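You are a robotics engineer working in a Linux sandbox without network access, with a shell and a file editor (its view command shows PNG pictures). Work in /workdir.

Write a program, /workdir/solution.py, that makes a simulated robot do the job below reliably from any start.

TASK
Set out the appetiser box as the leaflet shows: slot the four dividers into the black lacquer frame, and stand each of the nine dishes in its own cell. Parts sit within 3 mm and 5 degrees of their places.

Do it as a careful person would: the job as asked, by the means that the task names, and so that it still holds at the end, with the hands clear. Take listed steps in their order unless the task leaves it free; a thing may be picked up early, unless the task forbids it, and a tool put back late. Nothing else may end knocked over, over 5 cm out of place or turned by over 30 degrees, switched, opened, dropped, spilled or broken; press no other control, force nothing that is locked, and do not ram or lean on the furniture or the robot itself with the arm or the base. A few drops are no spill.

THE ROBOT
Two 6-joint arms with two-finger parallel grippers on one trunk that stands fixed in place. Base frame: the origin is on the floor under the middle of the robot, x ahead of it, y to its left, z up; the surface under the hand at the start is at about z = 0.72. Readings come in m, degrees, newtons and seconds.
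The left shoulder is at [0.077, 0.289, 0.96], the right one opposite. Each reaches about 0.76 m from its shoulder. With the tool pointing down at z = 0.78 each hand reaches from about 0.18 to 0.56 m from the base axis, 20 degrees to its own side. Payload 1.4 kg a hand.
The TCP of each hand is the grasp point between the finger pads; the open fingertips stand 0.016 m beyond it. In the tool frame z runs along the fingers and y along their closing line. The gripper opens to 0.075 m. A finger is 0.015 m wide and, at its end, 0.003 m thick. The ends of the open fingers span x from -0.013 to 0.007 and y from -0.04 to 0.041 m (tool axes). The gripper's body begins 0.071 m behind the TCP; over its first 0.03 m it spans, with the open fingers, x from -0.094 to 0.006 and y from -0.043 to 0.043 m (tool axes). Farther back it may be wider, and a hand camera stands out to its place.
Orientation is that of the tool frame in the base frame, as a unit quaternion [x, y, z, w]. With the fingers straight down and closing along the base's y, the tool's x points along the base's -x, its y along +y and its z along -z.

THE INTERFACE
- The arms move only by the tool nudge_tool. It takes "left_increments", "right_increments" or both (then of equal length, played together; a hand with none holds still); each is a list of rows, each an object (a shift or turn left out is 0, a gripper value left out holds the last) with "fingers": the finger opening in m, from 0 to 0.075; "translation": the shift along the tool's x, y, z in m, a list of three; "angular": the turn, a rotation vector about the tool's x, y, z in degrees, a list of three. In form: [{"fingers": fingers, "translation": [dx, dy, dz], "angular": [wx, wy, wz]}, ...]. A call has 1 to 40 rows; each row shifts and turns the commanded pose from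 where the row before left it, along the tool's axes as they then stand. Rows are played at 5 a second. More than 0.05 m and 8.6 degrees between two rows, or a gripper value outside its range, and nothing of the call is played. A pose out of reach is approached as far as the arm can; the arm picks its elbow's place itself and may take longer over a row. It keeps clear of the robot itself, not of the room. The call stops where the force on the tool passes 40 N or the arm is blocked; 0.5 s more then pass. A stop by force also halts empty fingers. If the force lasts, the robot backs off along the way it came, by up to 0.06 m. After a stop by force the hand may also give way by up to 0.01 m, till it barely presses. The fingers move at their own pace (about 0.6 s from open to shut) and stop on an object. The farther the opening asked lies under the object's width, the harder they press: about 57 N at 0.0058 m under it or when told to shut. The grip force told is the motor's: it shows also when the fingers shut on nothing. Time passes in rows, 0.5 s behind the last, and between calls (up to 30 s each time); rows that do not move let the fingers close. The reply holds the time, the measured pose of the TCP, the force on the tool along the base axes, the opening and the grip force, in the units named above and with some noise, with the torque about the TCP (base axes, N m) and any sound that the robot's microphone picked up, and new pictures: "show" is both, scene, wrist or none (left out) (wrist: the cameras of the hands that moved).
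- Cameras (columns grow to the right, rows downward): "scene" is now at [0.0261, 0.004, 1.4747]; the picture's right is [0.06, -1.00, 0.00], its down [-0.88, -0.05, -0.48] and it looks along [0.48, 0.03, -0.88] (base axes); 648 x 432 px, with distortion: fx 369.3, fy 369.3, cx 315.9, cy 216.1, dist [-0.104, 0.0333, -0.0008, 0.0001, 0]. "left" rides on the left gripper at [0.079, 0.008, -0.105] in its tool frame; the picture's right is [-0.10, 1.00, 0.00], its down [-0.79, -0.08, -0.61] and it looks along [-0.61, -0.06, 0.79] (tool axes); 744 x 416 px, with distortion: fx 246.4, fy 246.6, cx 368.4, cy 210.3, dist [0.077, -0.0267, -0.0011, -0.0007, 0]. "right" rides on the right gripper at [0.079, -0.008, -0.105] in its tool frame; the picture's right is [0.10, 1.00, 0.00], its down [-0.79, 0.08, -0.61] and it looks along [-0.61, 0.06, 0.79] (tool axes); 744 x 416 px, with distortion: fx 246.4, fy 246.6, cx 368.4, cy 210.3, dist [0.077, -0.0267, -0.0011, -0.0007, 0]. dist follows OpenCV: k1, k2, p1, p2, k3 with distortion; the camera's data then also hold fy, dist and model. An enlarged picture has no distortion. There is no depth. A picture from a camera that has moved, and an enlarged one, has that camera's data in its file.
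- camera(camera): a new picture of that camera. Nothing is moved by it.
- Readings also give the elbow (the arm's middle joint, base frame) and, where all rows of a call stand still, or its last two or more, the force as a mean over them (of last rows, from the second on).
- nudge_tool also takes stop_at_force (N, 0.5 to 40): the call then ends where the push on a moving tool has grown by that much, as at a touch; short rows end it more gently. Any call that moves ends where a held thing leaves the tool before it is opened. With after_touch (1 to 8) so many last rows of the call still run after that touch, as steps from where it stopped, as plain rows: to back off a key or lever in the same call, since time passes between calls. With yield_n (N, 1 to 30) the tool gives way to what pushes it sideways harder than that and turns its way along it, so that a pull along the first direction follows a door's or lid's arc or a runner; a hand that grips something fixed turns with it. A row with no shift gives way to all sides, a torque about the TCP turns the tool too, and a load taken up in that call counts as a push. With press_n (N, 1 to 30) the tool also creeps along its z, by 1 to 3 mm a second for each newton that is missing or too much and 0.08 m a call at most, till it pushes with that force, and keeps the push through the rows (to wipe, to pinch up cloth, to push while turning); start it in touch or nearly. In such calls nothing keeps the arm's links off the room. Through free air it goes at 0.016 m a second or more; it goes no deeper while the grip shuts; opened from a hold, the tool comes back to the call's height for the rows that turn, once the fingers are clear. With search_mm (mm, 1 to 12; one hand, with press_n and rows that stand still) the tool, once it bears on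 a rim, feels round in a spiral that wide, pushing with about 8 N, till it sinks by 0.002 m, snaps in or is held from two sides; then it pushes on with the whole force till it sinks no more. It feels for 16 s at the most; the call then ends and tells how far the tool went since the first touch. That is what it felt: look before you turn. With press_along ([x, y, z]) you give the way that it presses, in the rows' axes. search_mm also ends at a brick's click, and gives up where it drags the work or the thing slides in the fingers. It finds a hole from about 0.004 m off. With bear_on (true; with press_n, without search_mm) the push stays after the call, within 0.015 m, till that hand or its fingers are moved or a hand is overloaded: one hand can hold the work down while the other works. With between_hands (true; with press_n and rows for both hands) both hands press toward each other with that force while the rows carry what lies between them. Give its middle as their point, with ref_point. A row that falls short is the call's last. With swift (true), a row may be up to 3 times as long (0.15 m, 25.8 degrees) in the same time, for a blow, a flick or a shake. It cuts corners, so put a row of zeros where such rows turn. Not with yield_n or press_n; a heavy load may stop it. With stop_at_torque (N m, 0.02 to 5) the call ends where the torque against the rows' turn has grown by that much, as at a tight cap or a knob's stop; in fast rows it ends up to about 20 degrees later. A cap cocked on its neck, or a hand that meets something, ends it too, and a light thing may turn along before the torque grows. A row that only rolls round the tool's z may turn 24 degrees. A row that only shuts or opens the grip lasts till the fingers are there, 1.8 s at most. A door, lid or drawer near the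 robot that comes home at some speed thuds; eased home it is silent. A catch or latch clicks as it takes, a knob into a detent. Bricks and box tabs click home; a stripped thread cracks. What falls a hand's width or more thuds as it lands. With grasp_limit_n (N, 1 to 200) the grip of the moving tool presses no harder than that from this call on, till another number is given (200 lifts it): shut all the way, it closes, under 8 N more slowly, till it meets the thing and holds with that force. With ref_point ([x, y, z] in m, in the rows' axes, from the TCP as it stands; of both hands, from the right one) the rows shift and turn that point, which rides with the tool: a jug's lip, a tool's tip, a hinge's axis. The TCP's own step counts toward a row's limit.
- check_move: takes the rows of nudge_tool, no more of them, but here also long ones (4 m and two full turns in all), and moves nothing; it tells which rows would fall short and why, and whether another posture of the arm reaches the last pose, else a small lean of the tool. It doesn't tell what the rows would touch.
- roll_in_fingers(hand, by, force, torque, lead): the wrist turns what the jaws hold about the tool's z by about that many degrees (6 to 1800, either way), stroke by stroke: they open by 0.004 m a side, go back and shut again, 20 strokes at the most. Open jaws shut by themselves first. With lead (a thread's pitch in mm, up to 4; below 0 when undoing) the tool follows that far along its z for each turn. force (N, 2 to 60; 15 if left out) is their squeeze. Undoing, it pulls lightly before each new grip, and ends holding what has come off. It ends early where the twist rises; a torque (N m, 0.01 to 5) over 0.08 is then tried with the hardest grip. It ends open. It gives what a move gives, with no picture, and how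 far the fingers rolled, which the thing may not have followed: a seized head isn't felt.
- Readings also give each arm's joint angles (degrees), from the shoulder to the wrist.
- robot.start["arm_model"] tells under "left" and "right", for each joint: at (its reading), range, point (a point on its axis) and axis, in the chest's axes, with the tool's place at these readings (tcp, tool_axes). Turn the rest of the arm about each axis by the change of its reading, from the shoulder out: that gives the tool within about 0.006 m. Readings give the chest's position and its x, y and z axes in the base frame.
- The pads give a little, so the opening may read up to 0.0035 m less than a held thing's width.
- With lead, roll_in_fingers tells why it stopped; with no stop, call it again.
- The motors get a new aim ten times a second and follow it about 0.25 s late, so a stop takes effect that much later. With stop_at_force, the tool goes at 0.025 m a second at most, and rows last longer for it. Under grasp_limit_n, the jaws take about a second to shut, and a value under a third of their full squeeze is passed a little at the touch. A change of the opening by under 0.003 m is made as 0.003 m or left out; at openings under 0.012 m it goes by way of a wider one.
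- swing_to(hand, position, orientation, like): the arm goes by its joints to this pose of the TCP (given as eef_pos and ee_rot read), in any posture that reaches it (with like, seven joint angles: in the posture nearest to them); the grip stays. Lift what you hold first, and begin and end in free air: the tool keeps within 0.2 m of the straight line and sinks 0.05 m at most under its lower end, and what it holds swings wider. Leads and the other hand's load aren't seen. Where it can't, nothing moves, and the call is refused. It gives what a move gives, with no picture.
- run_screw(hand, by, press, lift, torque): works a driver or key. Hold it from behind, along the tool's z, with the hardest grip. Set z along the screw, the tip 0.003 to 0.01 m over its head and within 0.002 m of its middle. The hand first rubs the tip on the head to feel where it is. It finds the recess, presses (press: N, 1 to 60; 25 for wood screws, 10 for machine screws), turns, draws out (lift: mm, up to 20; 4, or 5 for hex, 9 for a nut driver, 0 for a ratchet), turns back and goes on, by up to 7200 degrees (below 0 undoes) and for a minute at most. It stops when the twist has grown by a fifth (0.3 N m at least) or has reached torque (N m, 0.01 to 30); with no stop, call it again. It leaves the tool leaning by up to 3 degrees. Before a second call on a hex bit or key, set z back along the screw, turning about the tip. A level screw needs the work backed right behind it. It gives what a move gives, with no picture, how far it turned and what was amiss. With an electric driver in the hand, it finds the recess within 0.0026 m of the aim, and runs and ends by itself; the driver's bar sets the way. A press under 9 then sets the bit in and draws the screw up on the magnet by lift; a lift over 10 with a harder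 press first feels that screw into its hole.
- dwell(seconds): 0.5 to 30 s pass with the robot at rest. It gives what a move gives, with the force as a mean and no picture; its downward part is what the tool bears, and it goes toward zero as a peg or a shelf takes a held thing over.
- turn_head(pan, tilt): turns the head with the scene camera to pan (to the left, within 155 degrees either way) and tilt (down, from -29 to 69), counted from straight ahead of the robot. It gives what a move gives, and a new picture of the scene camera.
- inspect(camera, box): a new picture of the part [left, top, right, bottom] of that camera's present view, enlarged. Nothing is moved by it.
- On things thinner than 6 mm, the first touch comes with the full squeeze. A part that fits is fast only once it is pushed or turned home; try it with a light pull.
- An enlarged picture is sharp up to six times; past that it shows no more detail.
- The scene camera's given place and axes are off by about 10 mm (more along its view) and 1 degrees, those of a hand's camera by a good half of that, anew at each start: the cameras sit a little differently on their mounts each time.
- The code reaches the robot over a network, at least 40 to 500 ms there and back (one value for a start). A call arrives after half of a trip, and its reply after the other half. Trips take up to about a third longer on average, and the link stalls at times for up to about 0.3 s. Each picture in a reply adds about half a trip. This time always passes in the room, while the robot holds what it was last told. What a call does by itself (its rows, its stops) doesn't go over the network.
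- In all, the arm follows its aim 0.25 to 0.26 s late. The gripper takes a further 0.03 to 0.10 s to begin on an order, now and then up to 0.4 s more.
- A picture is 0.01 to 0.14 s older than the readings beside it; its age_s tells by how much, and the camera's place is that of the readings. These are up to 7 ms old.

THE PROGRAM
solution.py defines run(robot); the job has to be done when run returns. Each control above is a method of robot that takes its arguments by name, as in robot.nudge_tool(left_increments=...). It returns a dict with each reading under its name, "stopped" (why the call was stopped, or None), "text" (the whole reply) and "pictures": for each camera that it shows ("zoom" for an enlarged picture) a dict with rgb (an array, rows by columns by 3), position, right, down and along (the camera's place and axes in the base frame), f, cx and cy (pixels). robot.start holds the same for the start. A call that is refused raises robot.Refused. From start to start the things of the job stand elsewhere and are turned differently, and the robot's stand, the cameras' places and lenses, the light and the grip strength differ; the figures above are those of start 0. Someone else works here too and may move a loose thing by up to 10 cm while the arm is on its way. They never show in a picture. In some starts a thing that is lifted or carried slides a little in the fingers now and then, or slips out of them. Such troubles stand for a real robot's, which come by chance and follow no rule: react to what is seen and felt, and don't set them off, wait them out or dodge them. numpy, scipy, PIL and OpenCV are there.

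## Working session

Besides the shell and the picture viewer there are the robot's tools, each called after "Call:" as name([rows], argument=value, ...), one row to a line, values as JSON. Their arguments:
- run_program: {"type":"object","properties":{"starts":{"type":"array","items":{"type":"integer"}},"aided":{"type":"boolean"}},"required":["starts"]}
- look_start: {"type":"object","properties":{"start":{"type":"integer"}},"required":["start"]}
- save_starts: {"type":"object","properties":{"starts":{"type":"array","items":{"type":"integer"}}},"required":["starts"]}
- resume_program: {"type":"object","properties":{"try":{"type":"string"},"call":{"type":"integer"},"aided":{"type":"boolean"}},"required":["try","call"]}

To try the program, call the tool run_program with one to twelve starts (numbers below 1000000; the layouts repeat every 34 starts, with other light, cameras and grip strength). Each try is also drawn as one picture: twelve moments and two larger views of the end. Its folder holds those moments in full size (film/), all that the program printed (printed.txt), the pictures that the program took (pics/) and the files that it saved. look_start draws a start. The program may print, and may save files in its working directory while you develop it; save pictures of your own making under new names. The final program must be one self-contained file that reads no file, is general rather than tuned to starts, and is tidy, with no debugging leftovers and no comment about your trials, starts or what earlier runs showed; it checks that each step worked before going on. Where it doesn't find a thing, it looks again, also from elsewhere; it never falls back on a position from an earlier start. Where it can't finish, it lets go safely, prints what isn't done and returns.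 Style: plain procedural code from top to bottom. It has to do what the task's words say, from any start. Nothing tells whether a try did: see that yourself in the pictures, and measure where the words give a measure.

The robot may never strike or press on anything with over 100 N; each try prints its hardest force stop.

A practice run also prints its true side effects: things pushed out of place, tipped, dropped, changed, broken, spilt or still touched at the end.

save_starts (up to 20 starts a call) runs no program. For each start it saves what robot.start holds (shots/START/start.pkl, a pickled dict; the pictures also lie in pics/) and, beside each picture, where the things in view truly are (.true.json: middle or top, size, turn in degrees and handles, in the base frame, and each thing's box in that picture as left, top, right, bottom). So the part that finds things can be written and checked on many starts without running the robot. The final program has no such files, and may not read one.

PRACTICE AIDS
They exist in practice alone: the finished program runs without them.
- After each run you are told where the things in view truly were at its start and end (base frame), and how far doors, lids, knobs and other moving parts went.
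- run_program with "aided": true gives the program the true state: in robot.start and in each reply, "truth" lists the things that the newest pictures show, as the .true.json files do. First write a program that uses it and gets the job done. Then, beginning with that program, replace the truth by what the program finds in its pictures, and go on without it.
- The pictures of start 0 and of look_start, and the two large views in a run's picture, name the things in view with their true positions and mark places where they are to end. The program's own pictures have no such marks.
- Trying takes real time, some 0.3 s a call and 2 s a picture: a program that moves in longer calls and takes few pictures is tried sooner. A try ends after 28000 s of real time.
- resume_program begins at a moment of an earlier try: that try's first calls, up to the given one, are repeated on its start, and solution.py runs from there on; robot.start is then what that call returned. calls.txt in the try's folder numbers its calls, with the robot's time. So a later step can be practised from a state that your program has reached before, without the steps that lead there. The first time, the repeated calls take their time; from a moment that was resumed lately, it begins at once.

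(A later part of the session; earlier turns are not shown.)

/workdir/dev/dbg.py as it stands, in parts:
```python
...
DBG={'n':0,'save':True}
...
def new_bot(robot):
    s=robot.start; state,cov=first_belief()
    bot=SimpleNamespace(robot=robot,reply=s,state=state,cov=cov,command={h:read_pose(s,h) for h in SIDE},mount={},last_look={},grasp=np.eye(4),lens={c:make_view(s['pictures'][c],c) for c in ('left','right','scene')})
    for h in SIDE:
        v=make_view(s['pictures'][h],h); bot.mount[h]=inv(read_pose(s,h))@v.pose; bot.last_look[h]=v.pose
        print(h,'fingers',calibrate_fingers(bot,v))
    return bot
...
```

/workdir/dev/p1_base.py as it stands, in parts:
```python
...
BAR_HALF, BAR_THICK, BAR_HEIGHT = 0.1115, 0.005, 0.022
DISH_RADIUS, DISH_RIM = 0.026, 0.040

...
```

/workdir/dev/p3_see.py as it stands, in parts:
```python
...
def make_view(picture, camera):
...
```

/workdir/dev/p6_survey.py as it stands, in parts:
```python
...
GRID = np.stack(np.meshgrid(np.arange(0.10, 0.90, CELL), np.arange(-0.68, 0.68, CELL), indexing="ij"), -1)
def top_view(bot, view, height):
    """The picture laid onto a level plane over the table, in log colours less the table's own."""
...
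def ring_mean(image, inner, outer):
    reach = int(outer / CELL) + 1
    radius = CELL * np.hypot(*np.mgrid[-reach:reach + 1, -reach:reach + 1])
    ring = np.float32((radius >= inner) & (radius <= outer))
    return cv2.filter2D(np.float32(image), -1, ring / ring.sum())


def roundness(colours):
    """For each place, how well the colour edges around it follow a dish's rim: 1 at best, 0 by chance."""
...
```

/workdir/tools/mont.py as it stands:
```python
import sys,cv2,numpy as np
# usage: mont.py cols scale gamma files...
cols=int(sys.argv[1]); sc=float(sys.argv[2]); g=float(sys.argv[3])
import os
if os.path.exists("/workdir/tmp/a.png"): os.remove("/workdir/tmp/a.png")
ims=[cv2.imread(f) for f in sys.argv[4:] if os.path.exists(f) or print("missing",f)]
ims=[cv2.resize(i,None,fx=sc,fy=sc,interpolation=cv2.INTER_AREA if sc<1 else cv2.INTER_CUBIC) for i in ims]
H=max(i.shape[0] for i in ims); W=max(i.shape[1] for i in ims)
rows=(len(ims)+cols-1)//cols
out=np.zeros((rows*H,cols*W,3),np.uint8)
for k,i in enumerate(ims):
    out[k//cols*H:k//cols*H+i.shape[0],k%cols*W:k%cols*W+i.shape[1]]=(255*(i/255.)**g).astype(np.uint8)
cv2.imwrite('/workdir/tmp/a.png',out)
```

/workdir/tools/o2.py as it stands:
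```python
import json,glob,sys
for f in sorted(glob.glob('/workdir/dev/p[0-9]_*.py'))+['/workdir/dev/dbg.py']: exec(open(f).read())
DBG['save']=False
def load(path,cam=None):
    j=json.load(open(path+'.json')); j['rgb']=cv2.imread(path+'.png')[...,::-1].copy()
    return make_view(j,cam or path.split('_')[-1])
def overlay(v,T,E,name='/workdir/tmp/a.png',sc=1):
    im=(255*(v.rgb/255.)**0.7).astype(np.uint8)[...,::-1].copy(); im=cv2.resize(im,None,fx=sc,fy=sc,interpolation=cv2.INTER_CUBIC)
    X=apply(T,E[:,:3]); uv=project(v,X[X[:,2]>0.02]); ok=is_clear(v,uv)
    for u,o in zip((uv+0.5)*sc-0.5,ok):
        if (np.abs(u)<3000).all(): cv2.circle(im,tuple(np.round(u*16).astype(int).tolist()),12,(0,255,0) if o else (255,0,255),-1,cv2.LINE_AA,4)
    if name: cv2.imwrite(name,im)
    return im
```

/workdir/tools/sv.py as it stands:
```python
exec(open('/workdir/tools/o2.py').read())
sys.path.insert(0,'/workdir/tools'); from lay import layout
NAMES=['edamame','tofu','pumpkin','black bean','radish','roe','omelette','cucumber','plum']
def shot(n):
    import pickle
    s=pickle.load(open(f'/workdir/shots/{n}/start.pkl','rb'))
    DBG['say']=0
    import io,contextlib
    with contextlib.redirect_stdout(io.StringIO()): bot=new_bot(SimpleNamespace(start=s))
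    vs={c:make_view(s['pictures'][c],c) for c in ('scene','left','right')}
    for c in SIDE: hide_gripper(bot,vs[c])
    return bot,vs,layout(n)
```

Call:
run_program(starts=[68,73,76,80,81,87,89,92,93,95,98,101], aided=true)

```text
start 68: the program ran to its end; ended at 6 s after 8 calls; force stops 0; side effects: none; picture: runs/017_start68/film.png
truly, at the start (base frame, m): lacquer frame middle [0.568, 0.118, 0.735], turned -61.0 degrees; red divider middle [0.44, 0.448, 0.735], turned 0.0 degrees; pale divider middle [0.44, 0.396, 0.735], turned 0.0 degrees; red divider middle [0.44, 0.344, 0.735], turned 0.0 degrees; pale divider middle [0.44, 0.292, 0.735], turned 0.0 degrees; edamame dish middle [0.352, 0.022, 0.742], turned 22.0 degrees; tofu dish middle [0.521, -0.239, 0.742], turned 68.0 degrees; pumpkin dish middle [0.528, -0.114, 0.742], turned 108.0 degrees; black bean dish middle [0.702, -0.133, 0.742], turned -114.0 degrees; radish dish middle [0.349, -0.197, 0.742], turned 91.0 degrees; roe dish middle [0.553, -0.362, 0.742], turned -81.0 degrees; omelette dish middle [0.36, 0.1, 0.742], turned 174.0 degrees; cucumber dish middle [0.264, -0.071, 0.742], turned 132.0 degrees; plum dish middle [0.419, -0.106, 0.742], turned 139.0 degrees; lantern leaflet middle [0.38, -0.711, 0.873], turned 0.0 degrees; grooved post middle [0.552, -0.89, 0.842], turned 0.0 degrees
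truly, at the end (base frame, m): lacquer frame middle [0.568, 0.118, 0.735], turned -61.0 degrees; red divider middle [0.44, 0.448, 0.735], turned 0.0 degrees; pale divider middle [0.44, 0.396, 0.735], turned 0.0 degrees; red divider middle [0.44, 0.344, 0.735], turned 0.0 degrees; pale divider middle [0.44, 0.292, 0.735], turned 0.0 degrees; edamame dish middle [0.352, 0.022, 0.742], turned 22.0 degrees; tofu dish middle [0.521, -0.239, 0.742], turned 68.0 degrees; pumpkin dish middle [0.528, -0.114, 0.742], turned 108.0 degrees; black bean dish middle [0.702, -0.133, 0.742], turned -114.0 degrees; radish dish middle [0.349, -0.197, 0.742], turned 91.0 degrees; roe dish middle [0.553, -0.362, 0.742], turned -81.0 degrees; omelette dish middle [0.36, 0.1, 0.742], turned 174.0 degrees; cucumber dish middle [0.264, -0.071, 0.742], turned 132.0 degrees; plum dish middle [0.419, -0.106, 0.742], turned 139.0 degrees; lantern leaflet middle [0.38, -0.711, 0.873], turned 0.0 degrees
left fingers True
right fingers True

start 73: the program ran to its end; ended at 8 s after 8 calls; force stops 0; side effects: none; picture: runs/017_start73/film.png
truly, at the start (base frame, m): lacquer frame middle [0.624, 0.116, 0.735], turned -8.0 degrees; red divider middle [0.49, 0.448, 0.735], turned 0.0 degrees; pale divider middle [0.49, 0.396, 0.735], turned 0.0 degrees; red divider middle [0.49, 0.344, 0.735], turned 0.0 degrees; pale divider middle [0.49, 0.292, 0.735], turned 0.0 degrees; edamame dish middle [0.512, -0.155, 0.742], turned -163.0 degrees; tofu dish middle [0.452, -0.356, 0.742], turned 133.0 degrees; pumpkin dish middle [0.552, -0.304, 0.742], turned 16.0 degrees; black bean dish middle [0.45, -0.071, 0.742], turned 91.0 degrees; radish dish middle [0.338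, -0.324, 0.742], turned 105.0 degrees; roe dish middle [0.411, -0.248, 0.742], turned -95.0 degrees; omelette dish middle [0.381, 0.011, 0.742], turned -10.0 degrees; cucumber dish middle [0.364, 0.129, 0.742], turned 116.0 degrees; plum dish middle [0.631, -0.082, 0.742], turned 78.0 degrees
truly, at the end (base frame, m): lacquer frame middle [0.624, 0.116, 0.735], turned -8.0 degrees; red divider middle [0.49, 0.448, 0.735], turned 0.0 degrees; pale divider middle [0.49, 0.396, 0.735], turned 0.0 degrees; red divider middle [0.49, 0.344, 0.735], turned 0.0 degrees; pale divider middle [0.49, 0.292, 0.735], turned 0.0 degrees; edamame dish middle [0.512, -0.155, 0.742], turned -163.0 degrees; tofu dish middle [0.452, -0.356, 0.742], turned 133.0 degrees; pumpkin dish middle [0.552, -0.304, 0.742], turned 16.0 degrees; black bean dish middle [0.45, -0.071, 0.742], turned 91.0 degrees; radish dish middle [0.338, -0.324, 0.742], turned 105.0 degrees; roe dish middle [0.411, -0.248, 0.742], turned -95.0 degrees; omelette dish middle [0.381, 0.011, 0.742], turned -10.0 degrees; cucumber dish middle [0.364, 0.129, 0.742], turned 116.0 degrees; plum dish middle [0.631, -0.082, 0.742], turned 78.0 degrees; lantern leaflet middle [0.43, -0.711, 0.873], turned 0.0 degrees
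left fingers True
right fingers True

start 76: the program ran to its end; ended at 8 s after 8 calls; force stops 0; side effects: none; picture: runs/017_start76/film.png
truly, at the start (base frame, m): lacquer frame middle [0.619, 0.015, 0.735], turned -97.0 degrees; red divider middle [0.54, 0.348, 0.735], turned 0.0 degrees; pale divider middle [0.54, 0.296, 0.735], turned 0.0 degrees; red divider middle [0.54, 0.244, 0.735], turned 0.0 degrees; pale divider middle [0.54, 0.192, 0.735], turned 0.0 degrees; edamame dish middle [0.428, -0.224, 0.742], turned -77.0 degrees; tofu dish middle [0.559, -0.346, 0.742], turned -109.0 degrees; pumpkin dish middle [0.39, -0.046, 0.742], turned -87.0 degrees; black bean dish middle [0.679, -0.183, 0.742], turned 135.0 degrees; radish dish middle [0.456, -0.432, 0.742], turned -44.0 degrees; roe dish middle [0.783, -0.203, 0.742], turned 144.0 degrees; omelette dish middle [0.657, -0.342, 0.742], turned -178.0 degrees; cucumber dish middle [0.358, -0.132, 0.742], turned -113.0 degrees; plum dish middle [0.747, -0.386, 0.742], turned 47.0 degrees
truly, at the end (base frame, m): lacquer frame middle [0.619, 0.015, 0.735], turned -97.0 degrees; red divider middle [0.54, 0.348, 0.735], turned 0.0 degrees; pale divider middle [0.54, 0.296, 0.735], turned 0.0 degrees; red divider middle [0.54, 0.244, 0.735], turned 0.0 degrees; pale divider middle [0.54, 0.192, 0.735], turned 0.0 degrees; edamame dish middle [0.428, -0.224, 0.742], turned -77.0 degrees; tofu dish middle [0.559, -0.346, 0.742], turned -109.0 degrees; pumpkin dish middle [0.39, -0.046, 0.742], turned -87.0 degrees; black bean dish middle [0.679, -0.183, 0.742], turned 135.0 degrees; radish dish middle [0.456, -0.432, 0.742], turned -44.0 degrees; roe dish middle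 [0.783, -0.203, 0.742], turned 144.0 degrees; omelette dish middle [0.657, -0.342, 0.742], turned -178.0 degrees; cucumber dish middle [0.358, -0.132, 0.742], turned -113.0 degrees; plum dish middle [0.747, -0.386, 0.742], turned 47.0 degrees
left fingers True
right fingers False

start 80: the program ran to its end; ended at 7 s after 8 calls; force stops 0; side effects: none; picture: runs/017_start80/film.png
truly, at the start (base frame, m): lacquer frame middle [0.535, -0.024, 0.735], turned 36.0 degrees; red divider middle [0.44, 0.348, 0.735], turned 0.0 degrees; pale divider middle [0.44, 0.296, 0.735], turned 0.0 degrees; red divider middle [0.44, 0.244, 0.735], turned 0.0 degrees; pale divider middle [0.44, 0.192, 0.735], turned 0.0 degrees; edamame dish middle [0.467, -0.302, 0.742], turned 63.0 degrees; tofu dish middle [0.265, -0.286, 0.742], turned -68.0 degrees; pumpkin dish middle [0.368, -0.309, 0.742], turned -122.0 degrees; black bean dish middle [0.616, -0.298, 0.742], turned 140.0 degrees; radish dish middle [0.334, -0.421, 0.742], turned 131.0 degrees; roe dish middle [0.317, -0.021, 0.742], turned -7.0 degrees; omelette dish middle [0.314, -0.182, 0.742], turned 162.0 degrees; cucumber dish middle [0.259, -0.102, 0.742], turned 74.0 degrees; plum dish middle [0.504, -0.444, 0.742], turned 23.0 degrees; sushi boat leaflet middle [0.43, 0.791, 0.873], turned 180.0 degrees
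truly, at the end (base frame, m): lacquer frame middle [0.535, -0.024, 0.735], turned 36.0 degrees; red divider middle [0.44, 0.348, 0.735], turned 0.0 degrees; pale divider middle [0.44, 0.296, 0.735], turned 0.0 degrees; red divider middle [0.44, 0.244, 0.735], turned 0.0 degrees; pale divider middle [0.44, 0.192, 0.735], turned 0.0 degrees; edamame dish middle [0.467, -0.302, 0.742], turned 63.0 degrees; tofu dish middle [0.265, -0.286, 0.742], turned -68.0 degrees; pumpkin dish middle [0.368, -0.309, 0.742], turned -122.0 degrees; black bean dish middle [0.616, -0.298, 0.742], turned 140.0 degrees; radish dish middle [0.334, -0.421, 0.742], turned 131.0 degrees; roe dish middle [0.317, -0.021, 0.742], turned -7.0 degrees; omelette dish middle [0.314, -0.182, 0.742], turned 162.0 degrees; cucumber dish middle [0.259, -0.102, 0.742], turned 74.0 degrees; plum dish middle [0.504, -0.444, 0.742], turned 23.0 degrees; sushi boat leaflet middle [0.43, 0.791, 0.873], turned 180.0 degrees; lantern leaflet middle [0.38, -0.811, 0.873], turned 0.0 degrees
left fingers True
right fingers True

start 81: the program ran to its end; ended at 6 s after 8 calls; force stops 0; side effects: none; picture: runs/017_start81/film.png
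truly, at the start (base frame, m): lacquer frame middle [0.557, 0.115, 0.735], turned -97.0 degrees; red divider middle [0.54, 0.448, 0.735], turned 0.0 degrees; pale divider middle [0.54, 0.396, 0.735], turned 0.0 degrees; red divider middle [0.54, 0.344, 0.735], turned 0.0 degrees; pale divider middle [0.54, 0.292, 0.735], turned 0.0 degrees; edamame dish middle [0.461, -0.235, 0.742], turned 23.0 degrees; tofu dish middle [0.641, -0.129, 0.742], turned -95.0 degrees; pumpkin dish middle [0.568, -0.107, 0.742], turned -92.0 degrees; black bean dish middle [0.39, -0.084, 0.742], turned -120.0 degrees; radish dish middle [0.535, -0.402, 0.742], turned 172.0 degrees; roe dish middle [0.47, -0.07, 0.742], turned -173.0 degrees; omelette dish middle [0.702, -0.371, 0.742], turned -53.0 degrees; cucumber dish middle [0.383, -0.321, 0.742], turned 123.0 degrees; plum dish middle [0.73, -0.122, 0.742], turned -29.0 degrees
truly, at the end (base frame, m): lacquer frame middle [0.557, 0.115, 0.735], turned -97.0 degrees; red divider middle [0.54, 0.448, 0.735], turned 0.0 degrees; pale divider middle [0.54, 0.396, 0.735], turned 0.0 degrees; red divider middle [0.54, 0.344, 0.735], turned 0.0 degrees; pale divider middle [0.54, 0.292, 0.735], turned 0.0 degrees; edamame dish middle [0.461, -0.235, 0.742], turned 23.0 degrees; tofu dish middle [0.641, -0.129, 0.742], turned -95.0 degrees; pumpkin dish middle [0.568, -0.107, 0.742], turned -92.0 degrees; black bean dish middle [0.39, -0.084, 0.742], turned -120.0 degrees; radish dish middle [0.535, -0.402, 0.742], turned 172.0 degrees; roe dish middle [0.47, -0.07, 0.742], turned -173.0 degrees; omelette dish middle [0.702, -0.371, 0.742], turned -53.0 degrees; cucumber dish middle [0.383, -0.321, 0.742], turned 123.0 degrees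; plum dish middle [0.73, -0.122, 0.742], turned -29.0 degrees; lantern leaflet middle [0.48, -0.711, 0.873], turned 0.0 degrees
left fingers True
right fingers True

start 87: the program ran to its end; ended at 6 s after 8 calls; force stops 0; side effects: none; picture: runs/017_start87/film.png
truly, at the start (base frame, m): lacquer frame middle [0.497, 0.116, 0.735], turned -111.0 degrees; red divider middle [0.54, 0.448, 0.735], turned 0.0 degrees; pale divider middle [0.54, 0.396, 0.735], turned 0.0 degrees; red divider middle [0.54, 0.344, 0.735], turned 0.0 degrees; pale divider middle [0.54, 0.292, 0.735], turned 0.0 degrees; edamame dish middle [0.475, -0.262, 0.742], turned -176.0 degrees; tofu dish middle [0.47, -0.117, 0.742], turned 147.0 degrees; pumpkin dish middle [0.733, -0.037, 0.742], turned -134.0 degrees; black bean dish middle [0.513, -0.402, 0.742], turned 148.0 degrees; radish dish middle [0.663, -0.305, 0.742], turned -23.0 degrees; roe dish middle [0.587, -0.188, 0.742], turned -167.0 degrees; omelette dish middle [0.383, -0.238, 0.742], turned -45.0 degrees; cucumber dish middle [0.62, -0.105, 0.742], turned 85.0 degrees; plum dish middle [0.382, -0.151, 0.742], turned 65.0 degrees
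truly, at the end (base frame, m): lacquer frame middle [0.497, 0.116, 0.735], turned -111.0 degrees; red divider middle [0.54, 0.448, 0.735], turned 0.0 degrees; pale divider middle [0.54, 0.396, 0.735], turned 0.0 degrees; red divider middle [0.54, 0.344, 0.735], turned 0.0 degrees; pale divider middle [0.54, 0.292, 0.735], turned 0.0 degrees; edamame dish middle [0.475, -0.262, 0.742], turned -176.0 degrees; tofu dish middle [0.47, -0.117, 0.742], turned 147.0 degrees; pumpkin dish middle [0.733, -0.037, 0.742], turned -134.0 degrees; black bean dish middle [0.513, -0.402, 0.742], turned 148.0 degrees; radish dish middle [0.663, -0.305, 0.742], turned -23.0 degrees; roe dish middle [0.587, -0.188, 0.742], turned -167.0 degrees; omelette dish middle [0.383, -0.238, 0.742], turned -45.0 degrees; cucumber dish middle [0.62, -0.105, 0.742], turned 85.0 degrees; plum dish middle [0.382, -0.151, 0.742], turned 65.0 degrees; lantern leaflet middle [0.48, -0.711, 0.873], turned 0.0 degrees
left fingers True
right fingers True

start 89: the program ran to its end; ended at 9 s after 8 calls; force stops 0; side effects: none; picture: runs/017_start89/film.png
truly, at the start (base frame, m): lacquer frame middle [0.516, -0.033, 0.735], turned -87.0 degrees; red divider middle [0.44, 0.298, 0.735], turned 0.0 degrees; pale divider middle [0.44, 0.246, 0.735], turned 0.0 degrees; red divider middle [0.44, 0.194, 0.735], turned 0.0 degrees; pale divider middle [0.44, 0.142, 0.735], turned 0.0 degrees; edamame dish middle [0.29, -0.24, 0.742], turned 114.0 degrees; tofu dish middle [0.61, -0.279, 0.742], turned -52.0 degrees; pumpkin dish middle [0.622, -0.476, 0.742], turned 103.0 degrees; black bean dish middle [0.735, -0.278, 0.742], turned 29.0 degrees; radish dish middle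 [0.317, -0.049, 0.742], turned -6.0 degrees; roe dish middle [0.509, -0.419, 0.742], turned 125.0 degrees; omelette dish middle [0.498, -0.302, 0.742], turned -180.0 degrees; cucumber dish middle [0.488, -0.221, 0.742], turned -56.0 degrees; plum dish middle [0.366, -0.486, 0.742], turned -86.0 degrees; lantern leaflet middle [0.38, -0.861, 0.873], turned 0.0 degrees
truly, at the end (base frame, m): lacquer frame middle [0.516, -0.033, 0.735], turned -87.0 degrees; red divider middle [0.44, 0.298, 0.735], turned 0.0 degrees; pale divider middle [0.44, 0.246, 0.735], turned 0.0 degrees; red divider middle [0.44, 0.194, 0.735], turned 0.0 degrees; pale divider middle [0.44, 0.142, 0.735], turned 0.0 degrees; edamame dish middle [0.29, -0.24, 0.742], turned 114.0 degrees; tofu dish middle [0.61, -0.279, 0.742], turned -52.0 degrees; pumpkin dish middle [0.622, -0.476, 0.742], turned 103.0 degrees; black bean dish middle [0.735, -0.278, 0.742], turned 29.0 degrees; radish dish middle [0.317, -0.049, 0.742], turned -6.0 degrees; roe dish middle [0.509, -0.419, 0.742], turned 125.0 degrees; omelette dish middle [0.498, -0.302, 0.742], turned -180.0 degrees; cucumber dish middle [0.488, -0.221, 0.742], turned -56.0 degrees; plum dish middle [0.366, -0.486, 0.742], turned -86.0 degrees; sushi boat leaflet middle [0.43, 0.741, 0.873], turned 180.0 degrees
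left fingers True
right fingers True

start 92: the program ran to its end; ended at 7 s after 8 calls; force stops 0; side effects: none; picture: runs/017_start92/film.png
truly, at the start (base frame, m): lacquer frame middle [0.667, -0.016, 0.735], turned 90.0 degrees; red divider middle [0.54, 0.348, 0.735], turned 0.0 degrees; pale divider middle [0.54, 0.296, 0.735], turned 0.0 degrees; red divider middle [0.54, 0.244, 0.735], turned 0.0 degrees; pale divider middle [0.54, 0.192, 0.735], turned 0.0 degrees; edamame dish middle [0.664, -0.444, 0.742], turned 93.0 degrees; tofu dish middle [0.524, -0.216, 0.742], turned -34.0 degrees; pumpkin dish middle [0.437, -0.11, 0.742], turned -110.0 degrees; black bean dish middle [0.605, -0.335, 0.742], turned 37.0 degrees; radish dish middle [0.56, -0.423, 0.742], turned -145.0 degrees; roe dish middle [0.729, -0.211, 0.742], turned -157.0 degrees; omelette dish middle [0.399, -0.23, 0.742], turned -157.0 degrees; cucumber dish middle [0.413, 0.015, 0.742], turned 151.0 degrees; plum dish middle [0.424, -0.387, 0.742], turned -6.0 degrees; lantern leaflet middle [0.48, -0.811, 0.873], turned 0.0 degrees
truly, at the end (base frame, m): lacquer frame middle [0.667, -0.016, 0.735], turned 90.0 degrees; red divider middle [0.54, 0.348, 0.735], turned 0.0 degrees; pale divider middle [0.54, 0.296, 0.735], turned 0.0 degrees; red divider middle [0.54, 0.244, 0.735], turned 0.0 degrees; pale divider middle [0.54, 0.192, 0.735], turned 0.0 degrees; edamame dish middle [0.664, -0.444, 0.742], turned 93.0 degrees; tofu dish middle [0.524, -0.216, 0.742], turned -34.0 degrees; pumpkin dish middle [0.437, -0.11, 0.742], turned -110.0 degrees; black bean dish middle [0.605, -0.335, 0.742], turned 37.0 degrees; radish dish middle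 [0.56, -0.423, 0.742], turned -145.0 degrees; roe dish middle [0.729, -0.211, 0.742], turned -157.0 degrees; omelette dish middle [0.399, -0.23, 0.742], turned -157.0 degrees; cucumber dish middle [0.413, 0.015, 0.742], turned 151.0 degrees; plum dish middle [0.424, -0.387, 0.742], turned -6.0 degrees
left fingers True
right fingers True

start 93: the program ran to its end; ended at 7 s after 8 calls; force stops 0; side effects: none; picture: runs/017_start93/film.png
truly, at the start (base frame, m): lacquer frame middle [0.616, 0.119, 0.735], turned 92.0 degrees; red divider middle [0.49, 0.498, 0.735], turned 0.0 degrees; pale divider middle [0.49, 0.446, 0.735], turned 0.0 degrees; red divider middle [0.49, 0.394, 0.735], turned 0.0 degrees; pale divider middle [0.49, 0.342, 0.735], turned 0.0 degrees; edamame dish middle [0.645, -0.301, 0.742], turned 8.0 degrees; tofu dish middle [0.736, -0.123, 0.742], turned -20.0 degrees; pumpkin dish middle [0.381, 0.253, 0.742], turned 154.0 degrees; black bean dish middle [0.446, -0.022, 0.742], turned 78.0 degrees; radish dish middle [0.306, -0.252, 0.742], turned -28.0 degrees; roe dish middle [0.6, -0.127, 0.742], turned 103.0 degrees; omelette dish middle [0.329, -0.056, 0.742], turned 2.0 degrees; cucumber dish middle [0.34, 0.073, 0.742], turned -176.0 degrees; plum dish middle [0.55, -0.321, 0.742], turned -80.0 degrees; lantern leaflet middle [0.43, -0.661, 0.873], turned 0.0 degrees
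truly, at the end (base frame, m): lacquer frame middle [0.616, 0.119, 0.735], turned 92.0 degrees; red divider middle [0.49, 0.498, 0.735], turned 0.0 degrees; pale divider middle [0.49, 0.446, 0.735], turned 0.0 degrees; red divider middle [0.49, 0.394, 0.735], turned 0.0 degrees; pale divider middle [0.49, 0.342, 0.735], turned 0.0 degrees; edamame dish middle [0.645, -0.301, 0.742], turned 8.0 degrees; tofu dish middle [0.736, -0.123, 0.742], turned -20.0 degrees; pumpkin dish middle [0.381, 0.253, 0.742], turned 154.0 degrees; black bean dish middle [0.446, -0.022, 0.742], turned 78.0 degrees; radish dish middle [0.306, -0.252, 0.742], turned -28.0 degrees; roe dish middle [0.6, -0.127, 0.742], turned 103.0 degrees; omelette dish middle [0.329, -0.056, 0.742], turned 2.0 degrees; cucumber dish middle [0.34, 0.073, 0.742], turned -176.0 degrees; plum dish middle [0.55, -0.321, 0.742], turned -80.0 degrees; lantern leaflet middle [0.43, -0.661, 0.873], turned 0.0 degrees
left fingers True
right fingers False

start 95: the program ran to its end; ended at 9 s after 8 calls; force stops 0; side effects: none; picture: runs/017_start95/film.png
truly, at the start (base frame, m): lacquer frame middle [0.641, 0.041, 0.735], turned -6.0 degrees; red divider middle [0.54, 0.398, 0.735], turned 0.0 degrees; pale divider middle [0.54, 0.346, 0.735], turned 0.0 degrees; red divider middle [0.54, 0.294, 0.735], turned 0.0 degrees; pale divider middle [0.54, 0.242, 0.735], turned 0.0 degrees; edamame dish middle [0.594, -0.43, 0.742], turned 106.0 degrees; tofu dish middle [0.404, -0.115, 0.742], turned 0.0 degrees; pumpkin dish middle [0.716, -0.207, 0.742], turned 61.0 degrees; black bean dish middle [0.435, 0.152, 0.742], turned -141.0 degrees; radish dish middle [0.499, -0.284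, 0.742], turned -7.0 degrees; roe dish middle [0.452, -0.038, 0.742], turned -59.0 degrees; omelette dish middle [0.399, -0.221, 0.742], turned -44.0 degrees; cucumber dish middle [0.624, -0.137, 0.742], turned 70.0 degrees; plum dish middle [0.681, -0.292, 0.742], turned 102.0 degrees
truly, at the end (base frame, m): lacquer frame middle [0.641, 0.041, 0.735], turned -6.0 degrees; red divider middle [0.54, 0.398, 0.735], turned 0.0 degrees; pale divider middle [0.54, 0.346, 0.735], turned 0.0 degrees; red divider middle [0.54, 0.294, 0.735], turned 0.0 degrees; pale divider middle [0.54, 0.242, 0.735], turned 0.0 degrees; edamame dish middle [0.594, -0.43, 0.742], turned 106.0 degrees; tofu dish middle [0.404, -0.115, 0.742], turned 0.0 degrees; pumpkin dish middle [0.716, -0.207, 0.742], turned 61.0 degrees; black bean dish middle [0.435, 0.152, 0.742], turned -141.0 degrees; radish dish middle [0.499, -0.284, 0.742], turned -7.0 degrees; roe dish middle [0.452, -0.038, 0.742], turned -59.0 degrees; omelette dish middle [0.399, -0.221, 0.742], turned -44.0 degrees; cucumber dish middle [0.624, -0.137, 0.742], turned 70.0 degrees; plum dish middle [0.681, -0.292, 0.742], turned 102.0 degrees; lantern leaflet middle [0.48, -0.761, 0.873], turned 0.0 degrees
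left fingers True
right fingers True

start 98: the program ran to its end; ended at 6 s after 8 calls; force stops 0; side effects: none; picture: runs/017_start98/film.png
truly, at the start (base frame, m): lacquer frame middle [0.601, -0.034, 0.735], turned -62.0 degrees; red divider middle [0.49, 0.348, 0.735], turned 0.0 degrees; pale divider middle [0.49, 0.296, 0.735], turned 0.0 degrees; red divider middle [0.49, 0.244, 0.735], turned 0.0 degrees; pale divider middle [0.49, 0.192, 0.735], turned 0.0 degrees; edamame dish middle [0.706, -0.313, 0.742], turned -93.0 degrees; tofu dish middle [0.484, -0.46, 0.742], turned -140.0 degrees; pumpkin dish middle [0.386, -0.172, 0.742], turned 99.0 degrees; black bean dish middle [0.524, -0.277, 0.742], turned 67.0 degrees; radish dish middle [0.322, -0.41, 0.742], turned 140.0 degrees; roe dish middle [0.348, -0.07, 0.742], turned 14.0 degrees; omelette dish middle [0.391, -0.268, 0.742], turned -47.0 degrees; cucumber dish middle [0.352, 0.108, 0.742], turned 28.0 degrees; plum dish middle [0.62, -0.363, 0.742], turned 167.0 degrees; sushi boat leaflet middle [0.48, 0.791, 0.873], turned 180.0 degrees
truly, at the end (base frame, m): lacquer frame middle [0.601, -0.034, 0.735], turned -62.0 degrees; red divider middle [0.49, 0.348, 0.735], turned 0.0 degrees; pale divider middle [0.49, 0.296, 0.735], turned 0.0 degrees; red divider middle [0.49, 0.244, 0.735], turned 0.0 degrees; pale divider middle [0.49, 0.192, 0.735], turned 0.0 degrees; edamame dish middle [0.706, -0.313, 0.742], turned -93.0 degrees; tofu dish middle [0.484, -0.46, 0.742], turned -140.0 degrees; pumpkin dish middle [0.386, -0.172, 0.742], turned 99.0 degrees; black bean dish middle [0.524, -0.277, 0.742], turned 67.0 degrees; radish dish middle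 [0.322, -0.41, 0.742], turned 140.0 degrees; roe dish middle [0.348, -0.07, 0.742], turned 14.0 degrees; omelette dish middle [0.391, -0.268, 0.742], turned -47.0 degrees; cucumber dish middle [0.352, 0.108, 0.742], turned 28.0 degrees; plum dish middle [0.62, -0.363, 0.742], turned 167.0 degrees
left fingers True
right fingers False

start 101: the program ran to its end; ended at 6 s after 8 calls; force stops 0; side effects: none; picture: runs/017_start101/film.png
truly, at the start (base frame, m): lacquer frame middle [0.531, 0.071, 0.735], turned -87.0 degrees; red divider middle [0.44, 0.398, 0.735], turned 0.0 degrees; pale divider middle [0.44, 0.346, 0.735], turned 0.0 degrees; red divider middle [0.44, 0.294, 0.735], turned 0.0 degrees; pale divider middle [0.44, 0.242, 0.735], turned 0.0 degrees; edamame dish middle [0.617, -0.16, 0.742], turned 42.0 degrees; tofu dish middle [0.599, -0.272, 0.742], turned -158.0 degrees; pumpkin dish middle [0.294, 0.178, 0.742], turned -136.0 degrees; black bean dish middle [0.489, -0.241, 0.742], turned 47.0 degrees; radish dish middle [0.288, -0.301, 0.742], turned 109.0 degrees; roe dish middle [0.395, -0.175, 0.742], turned -152.0 degrees; omelette dish middle [0.35, -0.007, 0.742], turned -29.0 degrees; cucumber dish middle [0.267, -0.115, 0.742], turned 178.0 degrees; plum dish middle [0.444, -0.369, 0.742], turned 175.0 degrees
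truly, at the end (base frame, m): lacquer frame middle [0.531, 0.071, 0.735], turned -87.0 degrees; red divider middle [0.44, 0.398, 0.735], turned 0.0 degrees; pale divider middle [0.44, 0.346, 0.735], turned 0.0 degrees; red divider middle [0.44, 0.294, 0.735], turned 0.0 degrees; pale divider middle [0.44, 0.242, 0.735], turned 0.0 degrees; edamame dish middle [0.617, -0.16, 0.742], turned 42.0 degrees; tofu dish middle [0.599, -0.272, 0.742], turned -158.0 degrees; pumpkin dish middle [0.294, 0.178, 0.742], turned -136.0 degrees; black bean dish middle [0.489, -0.241, 0.742], turned 47.0 degrees; radish dish middle [0.288, -0.301, 0.742], turned 109.0 degrees; roe dish middle [0.395, -0.175, 0.742], turned -152.0 degrees; omelette dish middle [0.35, -0.007, 0.742], turned -29.0 degrees; cucumber dish middle [0.267, -0.115, 0.742], turned 178.0 degrees; plum dish middle [0.444, -0.369, 0.742], turned 175.0 degrees; lantern leaflet middle [0.38, -0.761, 0.873], turned 0.0 degrees
left fingers True
right fingers True
```

```bash
cd /workdir && python3 tools/mont.py 4 0.62 0.8 runs/017_start*/leaflet.png && cp tmp/a.png tmp/b.png && python3 - <<'E'
import pickle,glob,cv2
for f in sorted(glob.glob('runs/017_start*/survey.pkl')):
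    d=pickle.load(open(f,'rb')); cv2.imwrite(f.replace('survey.pkl','full.png'),d['full']['pictures']['scene']['rgb'][...,::-1])
E
python3 tools/mont.py 3 0.8 0.8 runs/017_start*/full.png
```

```text
(no output)
```

View /workdir/tmp/b.png

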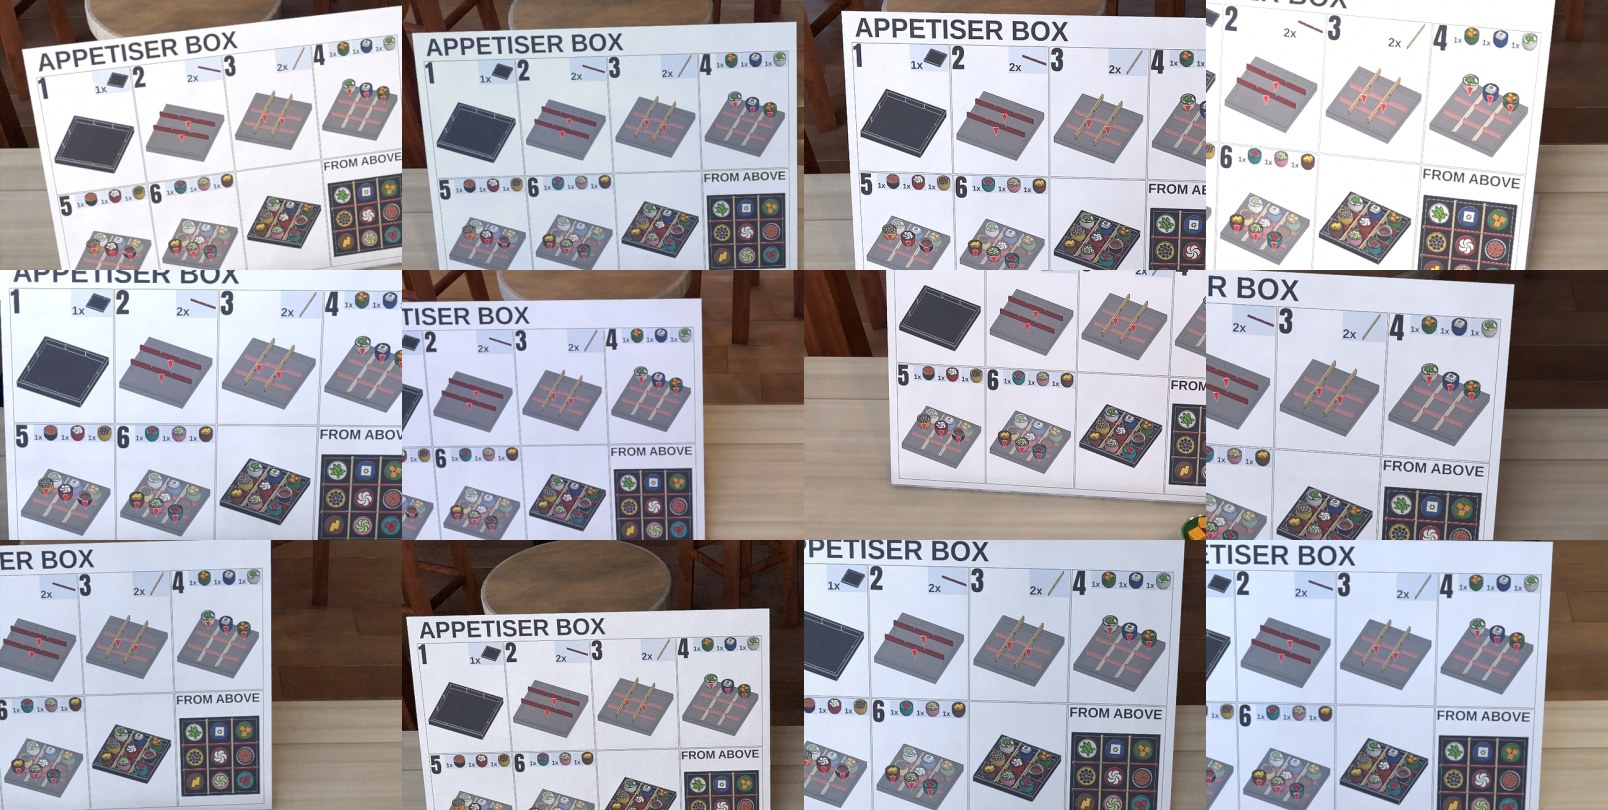

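View /workdir/tmp/a.png

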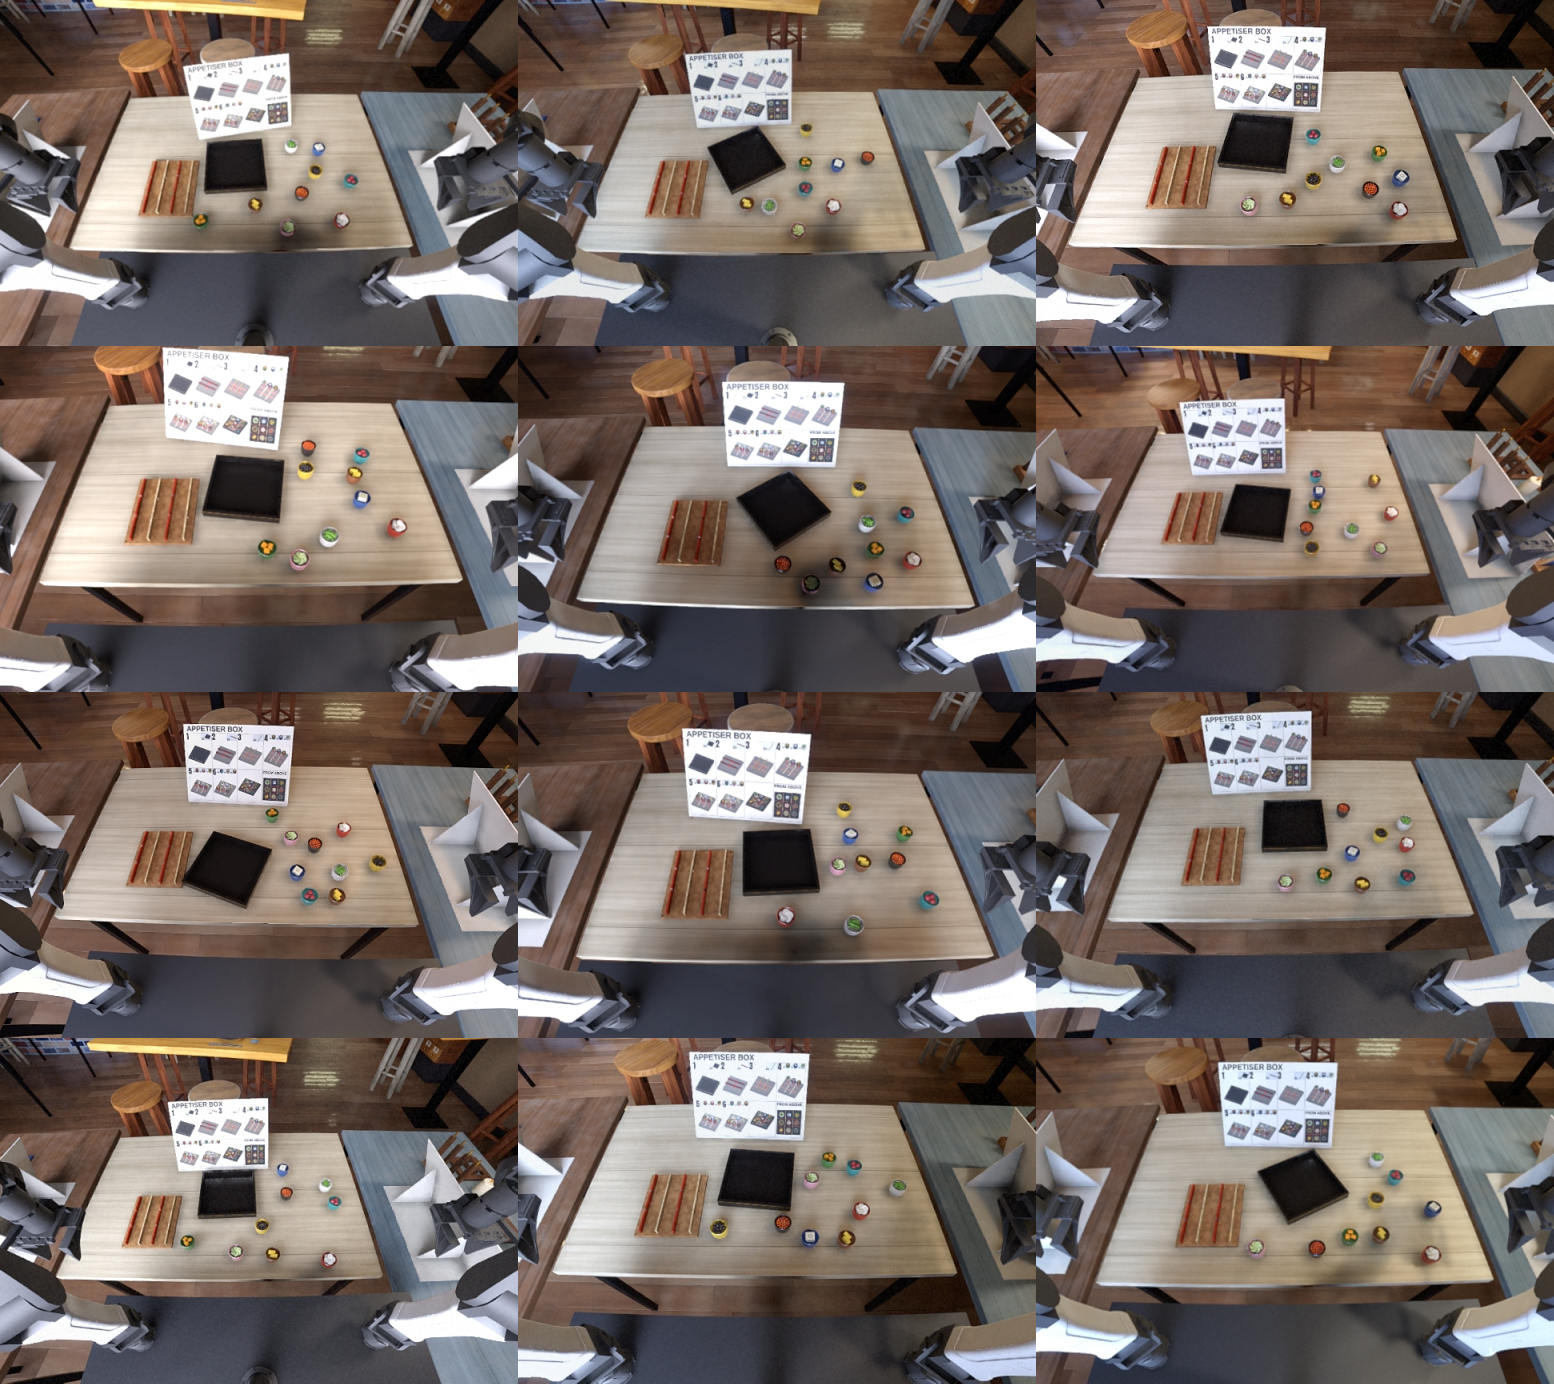

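```bash
cd /workdir && sed -i 's/^DISH_RADIUS, DISH_RIM = 0.026, 0.040/DISH_RADIUS, DISH_INNER, DISH_RIM, DISH_TOP = 0.026, 0.0231, 0.039, 0.046/' dev/p1_base.py && cat >> tools/sv.py <<'E'
def surveys():
    import pickle,io,contextlib
    for f in sorted(glob.glob('/workdir/runs/017_start*/survey.pkl')):
        d=pickle.load(open(f,'rb')); DBG['say']=0
        with contextlib.redirect_stdout(io.StringIO()): bot=new_bot(SimpleNamespace(start=d['start']))
        yield f.split('start')[1].split('/')[0],bot,make_view(d['full']['pictures']['scene'],'scene'),d['full']['truth'],d
E
cat > tmp/t1.py <<'E'
exec(open('/workdir/tools/sv.py').read())
OPP=np.array([[1/3,1/3,1/3],[1,-1,0],[.5,.5,-1]])
P=np.array([[-.67,-.45,.41,-.32,-.09,-.08],[.22,-.08,-.11,-.83,-.21,-.56],[-.72,.36,1.17,-1.22,-.23,.33],[-1.37,.05,-.09,-.81,.11,.68],[.15,-.04,-.09,-.92,.42,.24],[-.82,.86,.92,-1.39,.50,.38],[-.48,.14,.89,-1.20,.31,.43],[-.10,-.18,.17,-.61,.19,.01],[-.79,.72,.13,-.90,-.49,-.39]])
sd=np.array([.25,.07,.11,.3,.10,.12]); C=np.diag(sd**2); C[0,3]=C[3,0]=.8*sd[0]*sd[3]
for n,bot,v,L,d in surveys():
    col,valid=top_view(bot,v,DISH_RIM)
    sc=roundness(col)*(ring_mean(valid,0,0.03)>0.9)
    pk=np.argwhere((sc==cv2.dilate(sc,np.ones((21,21))))&(sc>0.25))
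    f=np.dstack([ring_mean(col,0,.014)@OPP.T,ring_mean(col,.019,.025)@OPP.T])[pk[:,0],pk[:,1]]
    D=f[:,None]-P; D=np.sqrt(((D@inv(C))*D).sum(2)); xy=GRID[pk[:,0],pk[:,1]]; s=sc[pk[:,0],pk[:,1]]
    T=np.array([[t for t in L if t['name'].startswith(k)][0]['centre'][:2] for k in NAMES])
    dd=norm(xy[:,None]-T,axis=2); good=dd.argmin(0); other=[i for i in range(len(pk)) if i not in good]
    o=sorted(other,key=lambda i:D[i].min()-10*s[i])[:3]
    print(n,'minscore',s[good].min().round(2),'maxD',D[good,range(9)].max().round(1),'2nd',np.sort(D[good],1)[:,1].min().round(1),'err',dd.min(0).max().round(3),'others',[(xy[i].round(2).tolist(),round(float(s[i]),2),round(D[i].min(),1)) for i in o])
E
python3 tmp/t1.py
```

```text
101 minscore 0.52 maxD 4.3 2nd 3.7 err 0.012 others [([0.21, -0.51], 0.39, np.float64(4.0)), ([0.57, -0.68], 0.41, np.float64(5.0)), ([0.26, -0.51], 0.29, np.float64(4.0))]
68 minscore 0.57 maxD 3.3 2nd 3.8 err 0.018 others [([0.21, -0.47], 0.37, np.float64(4.2)), ([0.56, -0.64], 0.34, np.float64(4.5)), ([0.77, -0.02], 0.37, np.float64(5.0))]
73 minscore 0.61 maxD 3.0 2nd 5.0 err 0.022 others [([0.27, -0.47], 0.35, np.float64(3.9)), ([0.9, -0.04], 0.38, np.float64(4.3)), ([0.63, -0.64], 0.38, np.float64(4.5))]
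76 minscore 0.68 maxD 3.6 2nd 4.1 err 0.011 others [([0.3, -0.55], 0.35, np.float64(4.3)), ([0.83, -0.02], 0.38, np.float64(4.6)), ([0.83, -0.05], 0.4, np.float64(5.2))]
80 minscore 0.63 maxD 5.5 2nd 4.7 err 0.021 others [([0.21, -0.56], 0.38, np.float64(3.8)), ([0.8, -0.08], 0.41, np.float64(5.2)), ([0.26, -0.56], 0.29, np.float64(4.1))]
81 minscore 0.58 maxD 4.4 2nd 3.8 err 0.027 others [([0.28, -0.45], 0.38, np.float64(3.9)), ([0.63, -0.61], 0.36, np.float64(4.6)), ([0.61, 0.24], 0.28, np.float64(4.0))]
87 minscore 0.56 maxD 2.5 2nd 4.8 err 0.039 others [([0.54, 0.2], 0.33, np.float64(3.4)), ([0.29, -0.47], 0.34, np.float64(4.3)), ([0.8, -0.07], 0.39, np.float64(5.0))]
89 minscore 0.61 maxD 3.4 2nd 4.3 err 0.013 others [([0.2, -0.59], 0.34, np.float64(4.0)), ([0.45, 0.1], 0.26, np.float64(3.4)), ([0.71, -0.04], 0.42, np.float64(5.0))]
92 minscore 0.64 maxD 3.1 2nd 3.8 err 0.023 others [([0.32, -0.56], 0.37, np.float64(3.9)), ([0.9, -0.02], 0.41, np.float64(5.0)), ([0.81, 0.07], 0.26, np.float64(4.8))]
93 minscore 0.55 maxD 2.2 2nd 5.0 err 0.031 others [([0.75, 0.01], 0.38, np.float64(5.0)), ([0.24, -0.41], 0.34, np.float64(4.6)), ([0.23, 0.65], 0.32, np.float64(4.4))]
95 minscore 0.66 maxD 3.1 2nd 4.4 err 0.015 others [([0.29, -0.52], 0.4, np.float64(4.3)), ([0.86, -0.05], 0.38, np.float64(5.1)), ([0.54, 0.2], 0.32, np.float64(4.5))]
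98 minscore 0.63 maxD 3.6 2nd 4.1 err 0.02 others [([0.27, -0.56], 0.39, np.float64(3.9)), ([0.81, -0.09], 0.5, np.float64(5.3)), ([0.17, 0.61], 0.31, np.float64(4.2))]
```

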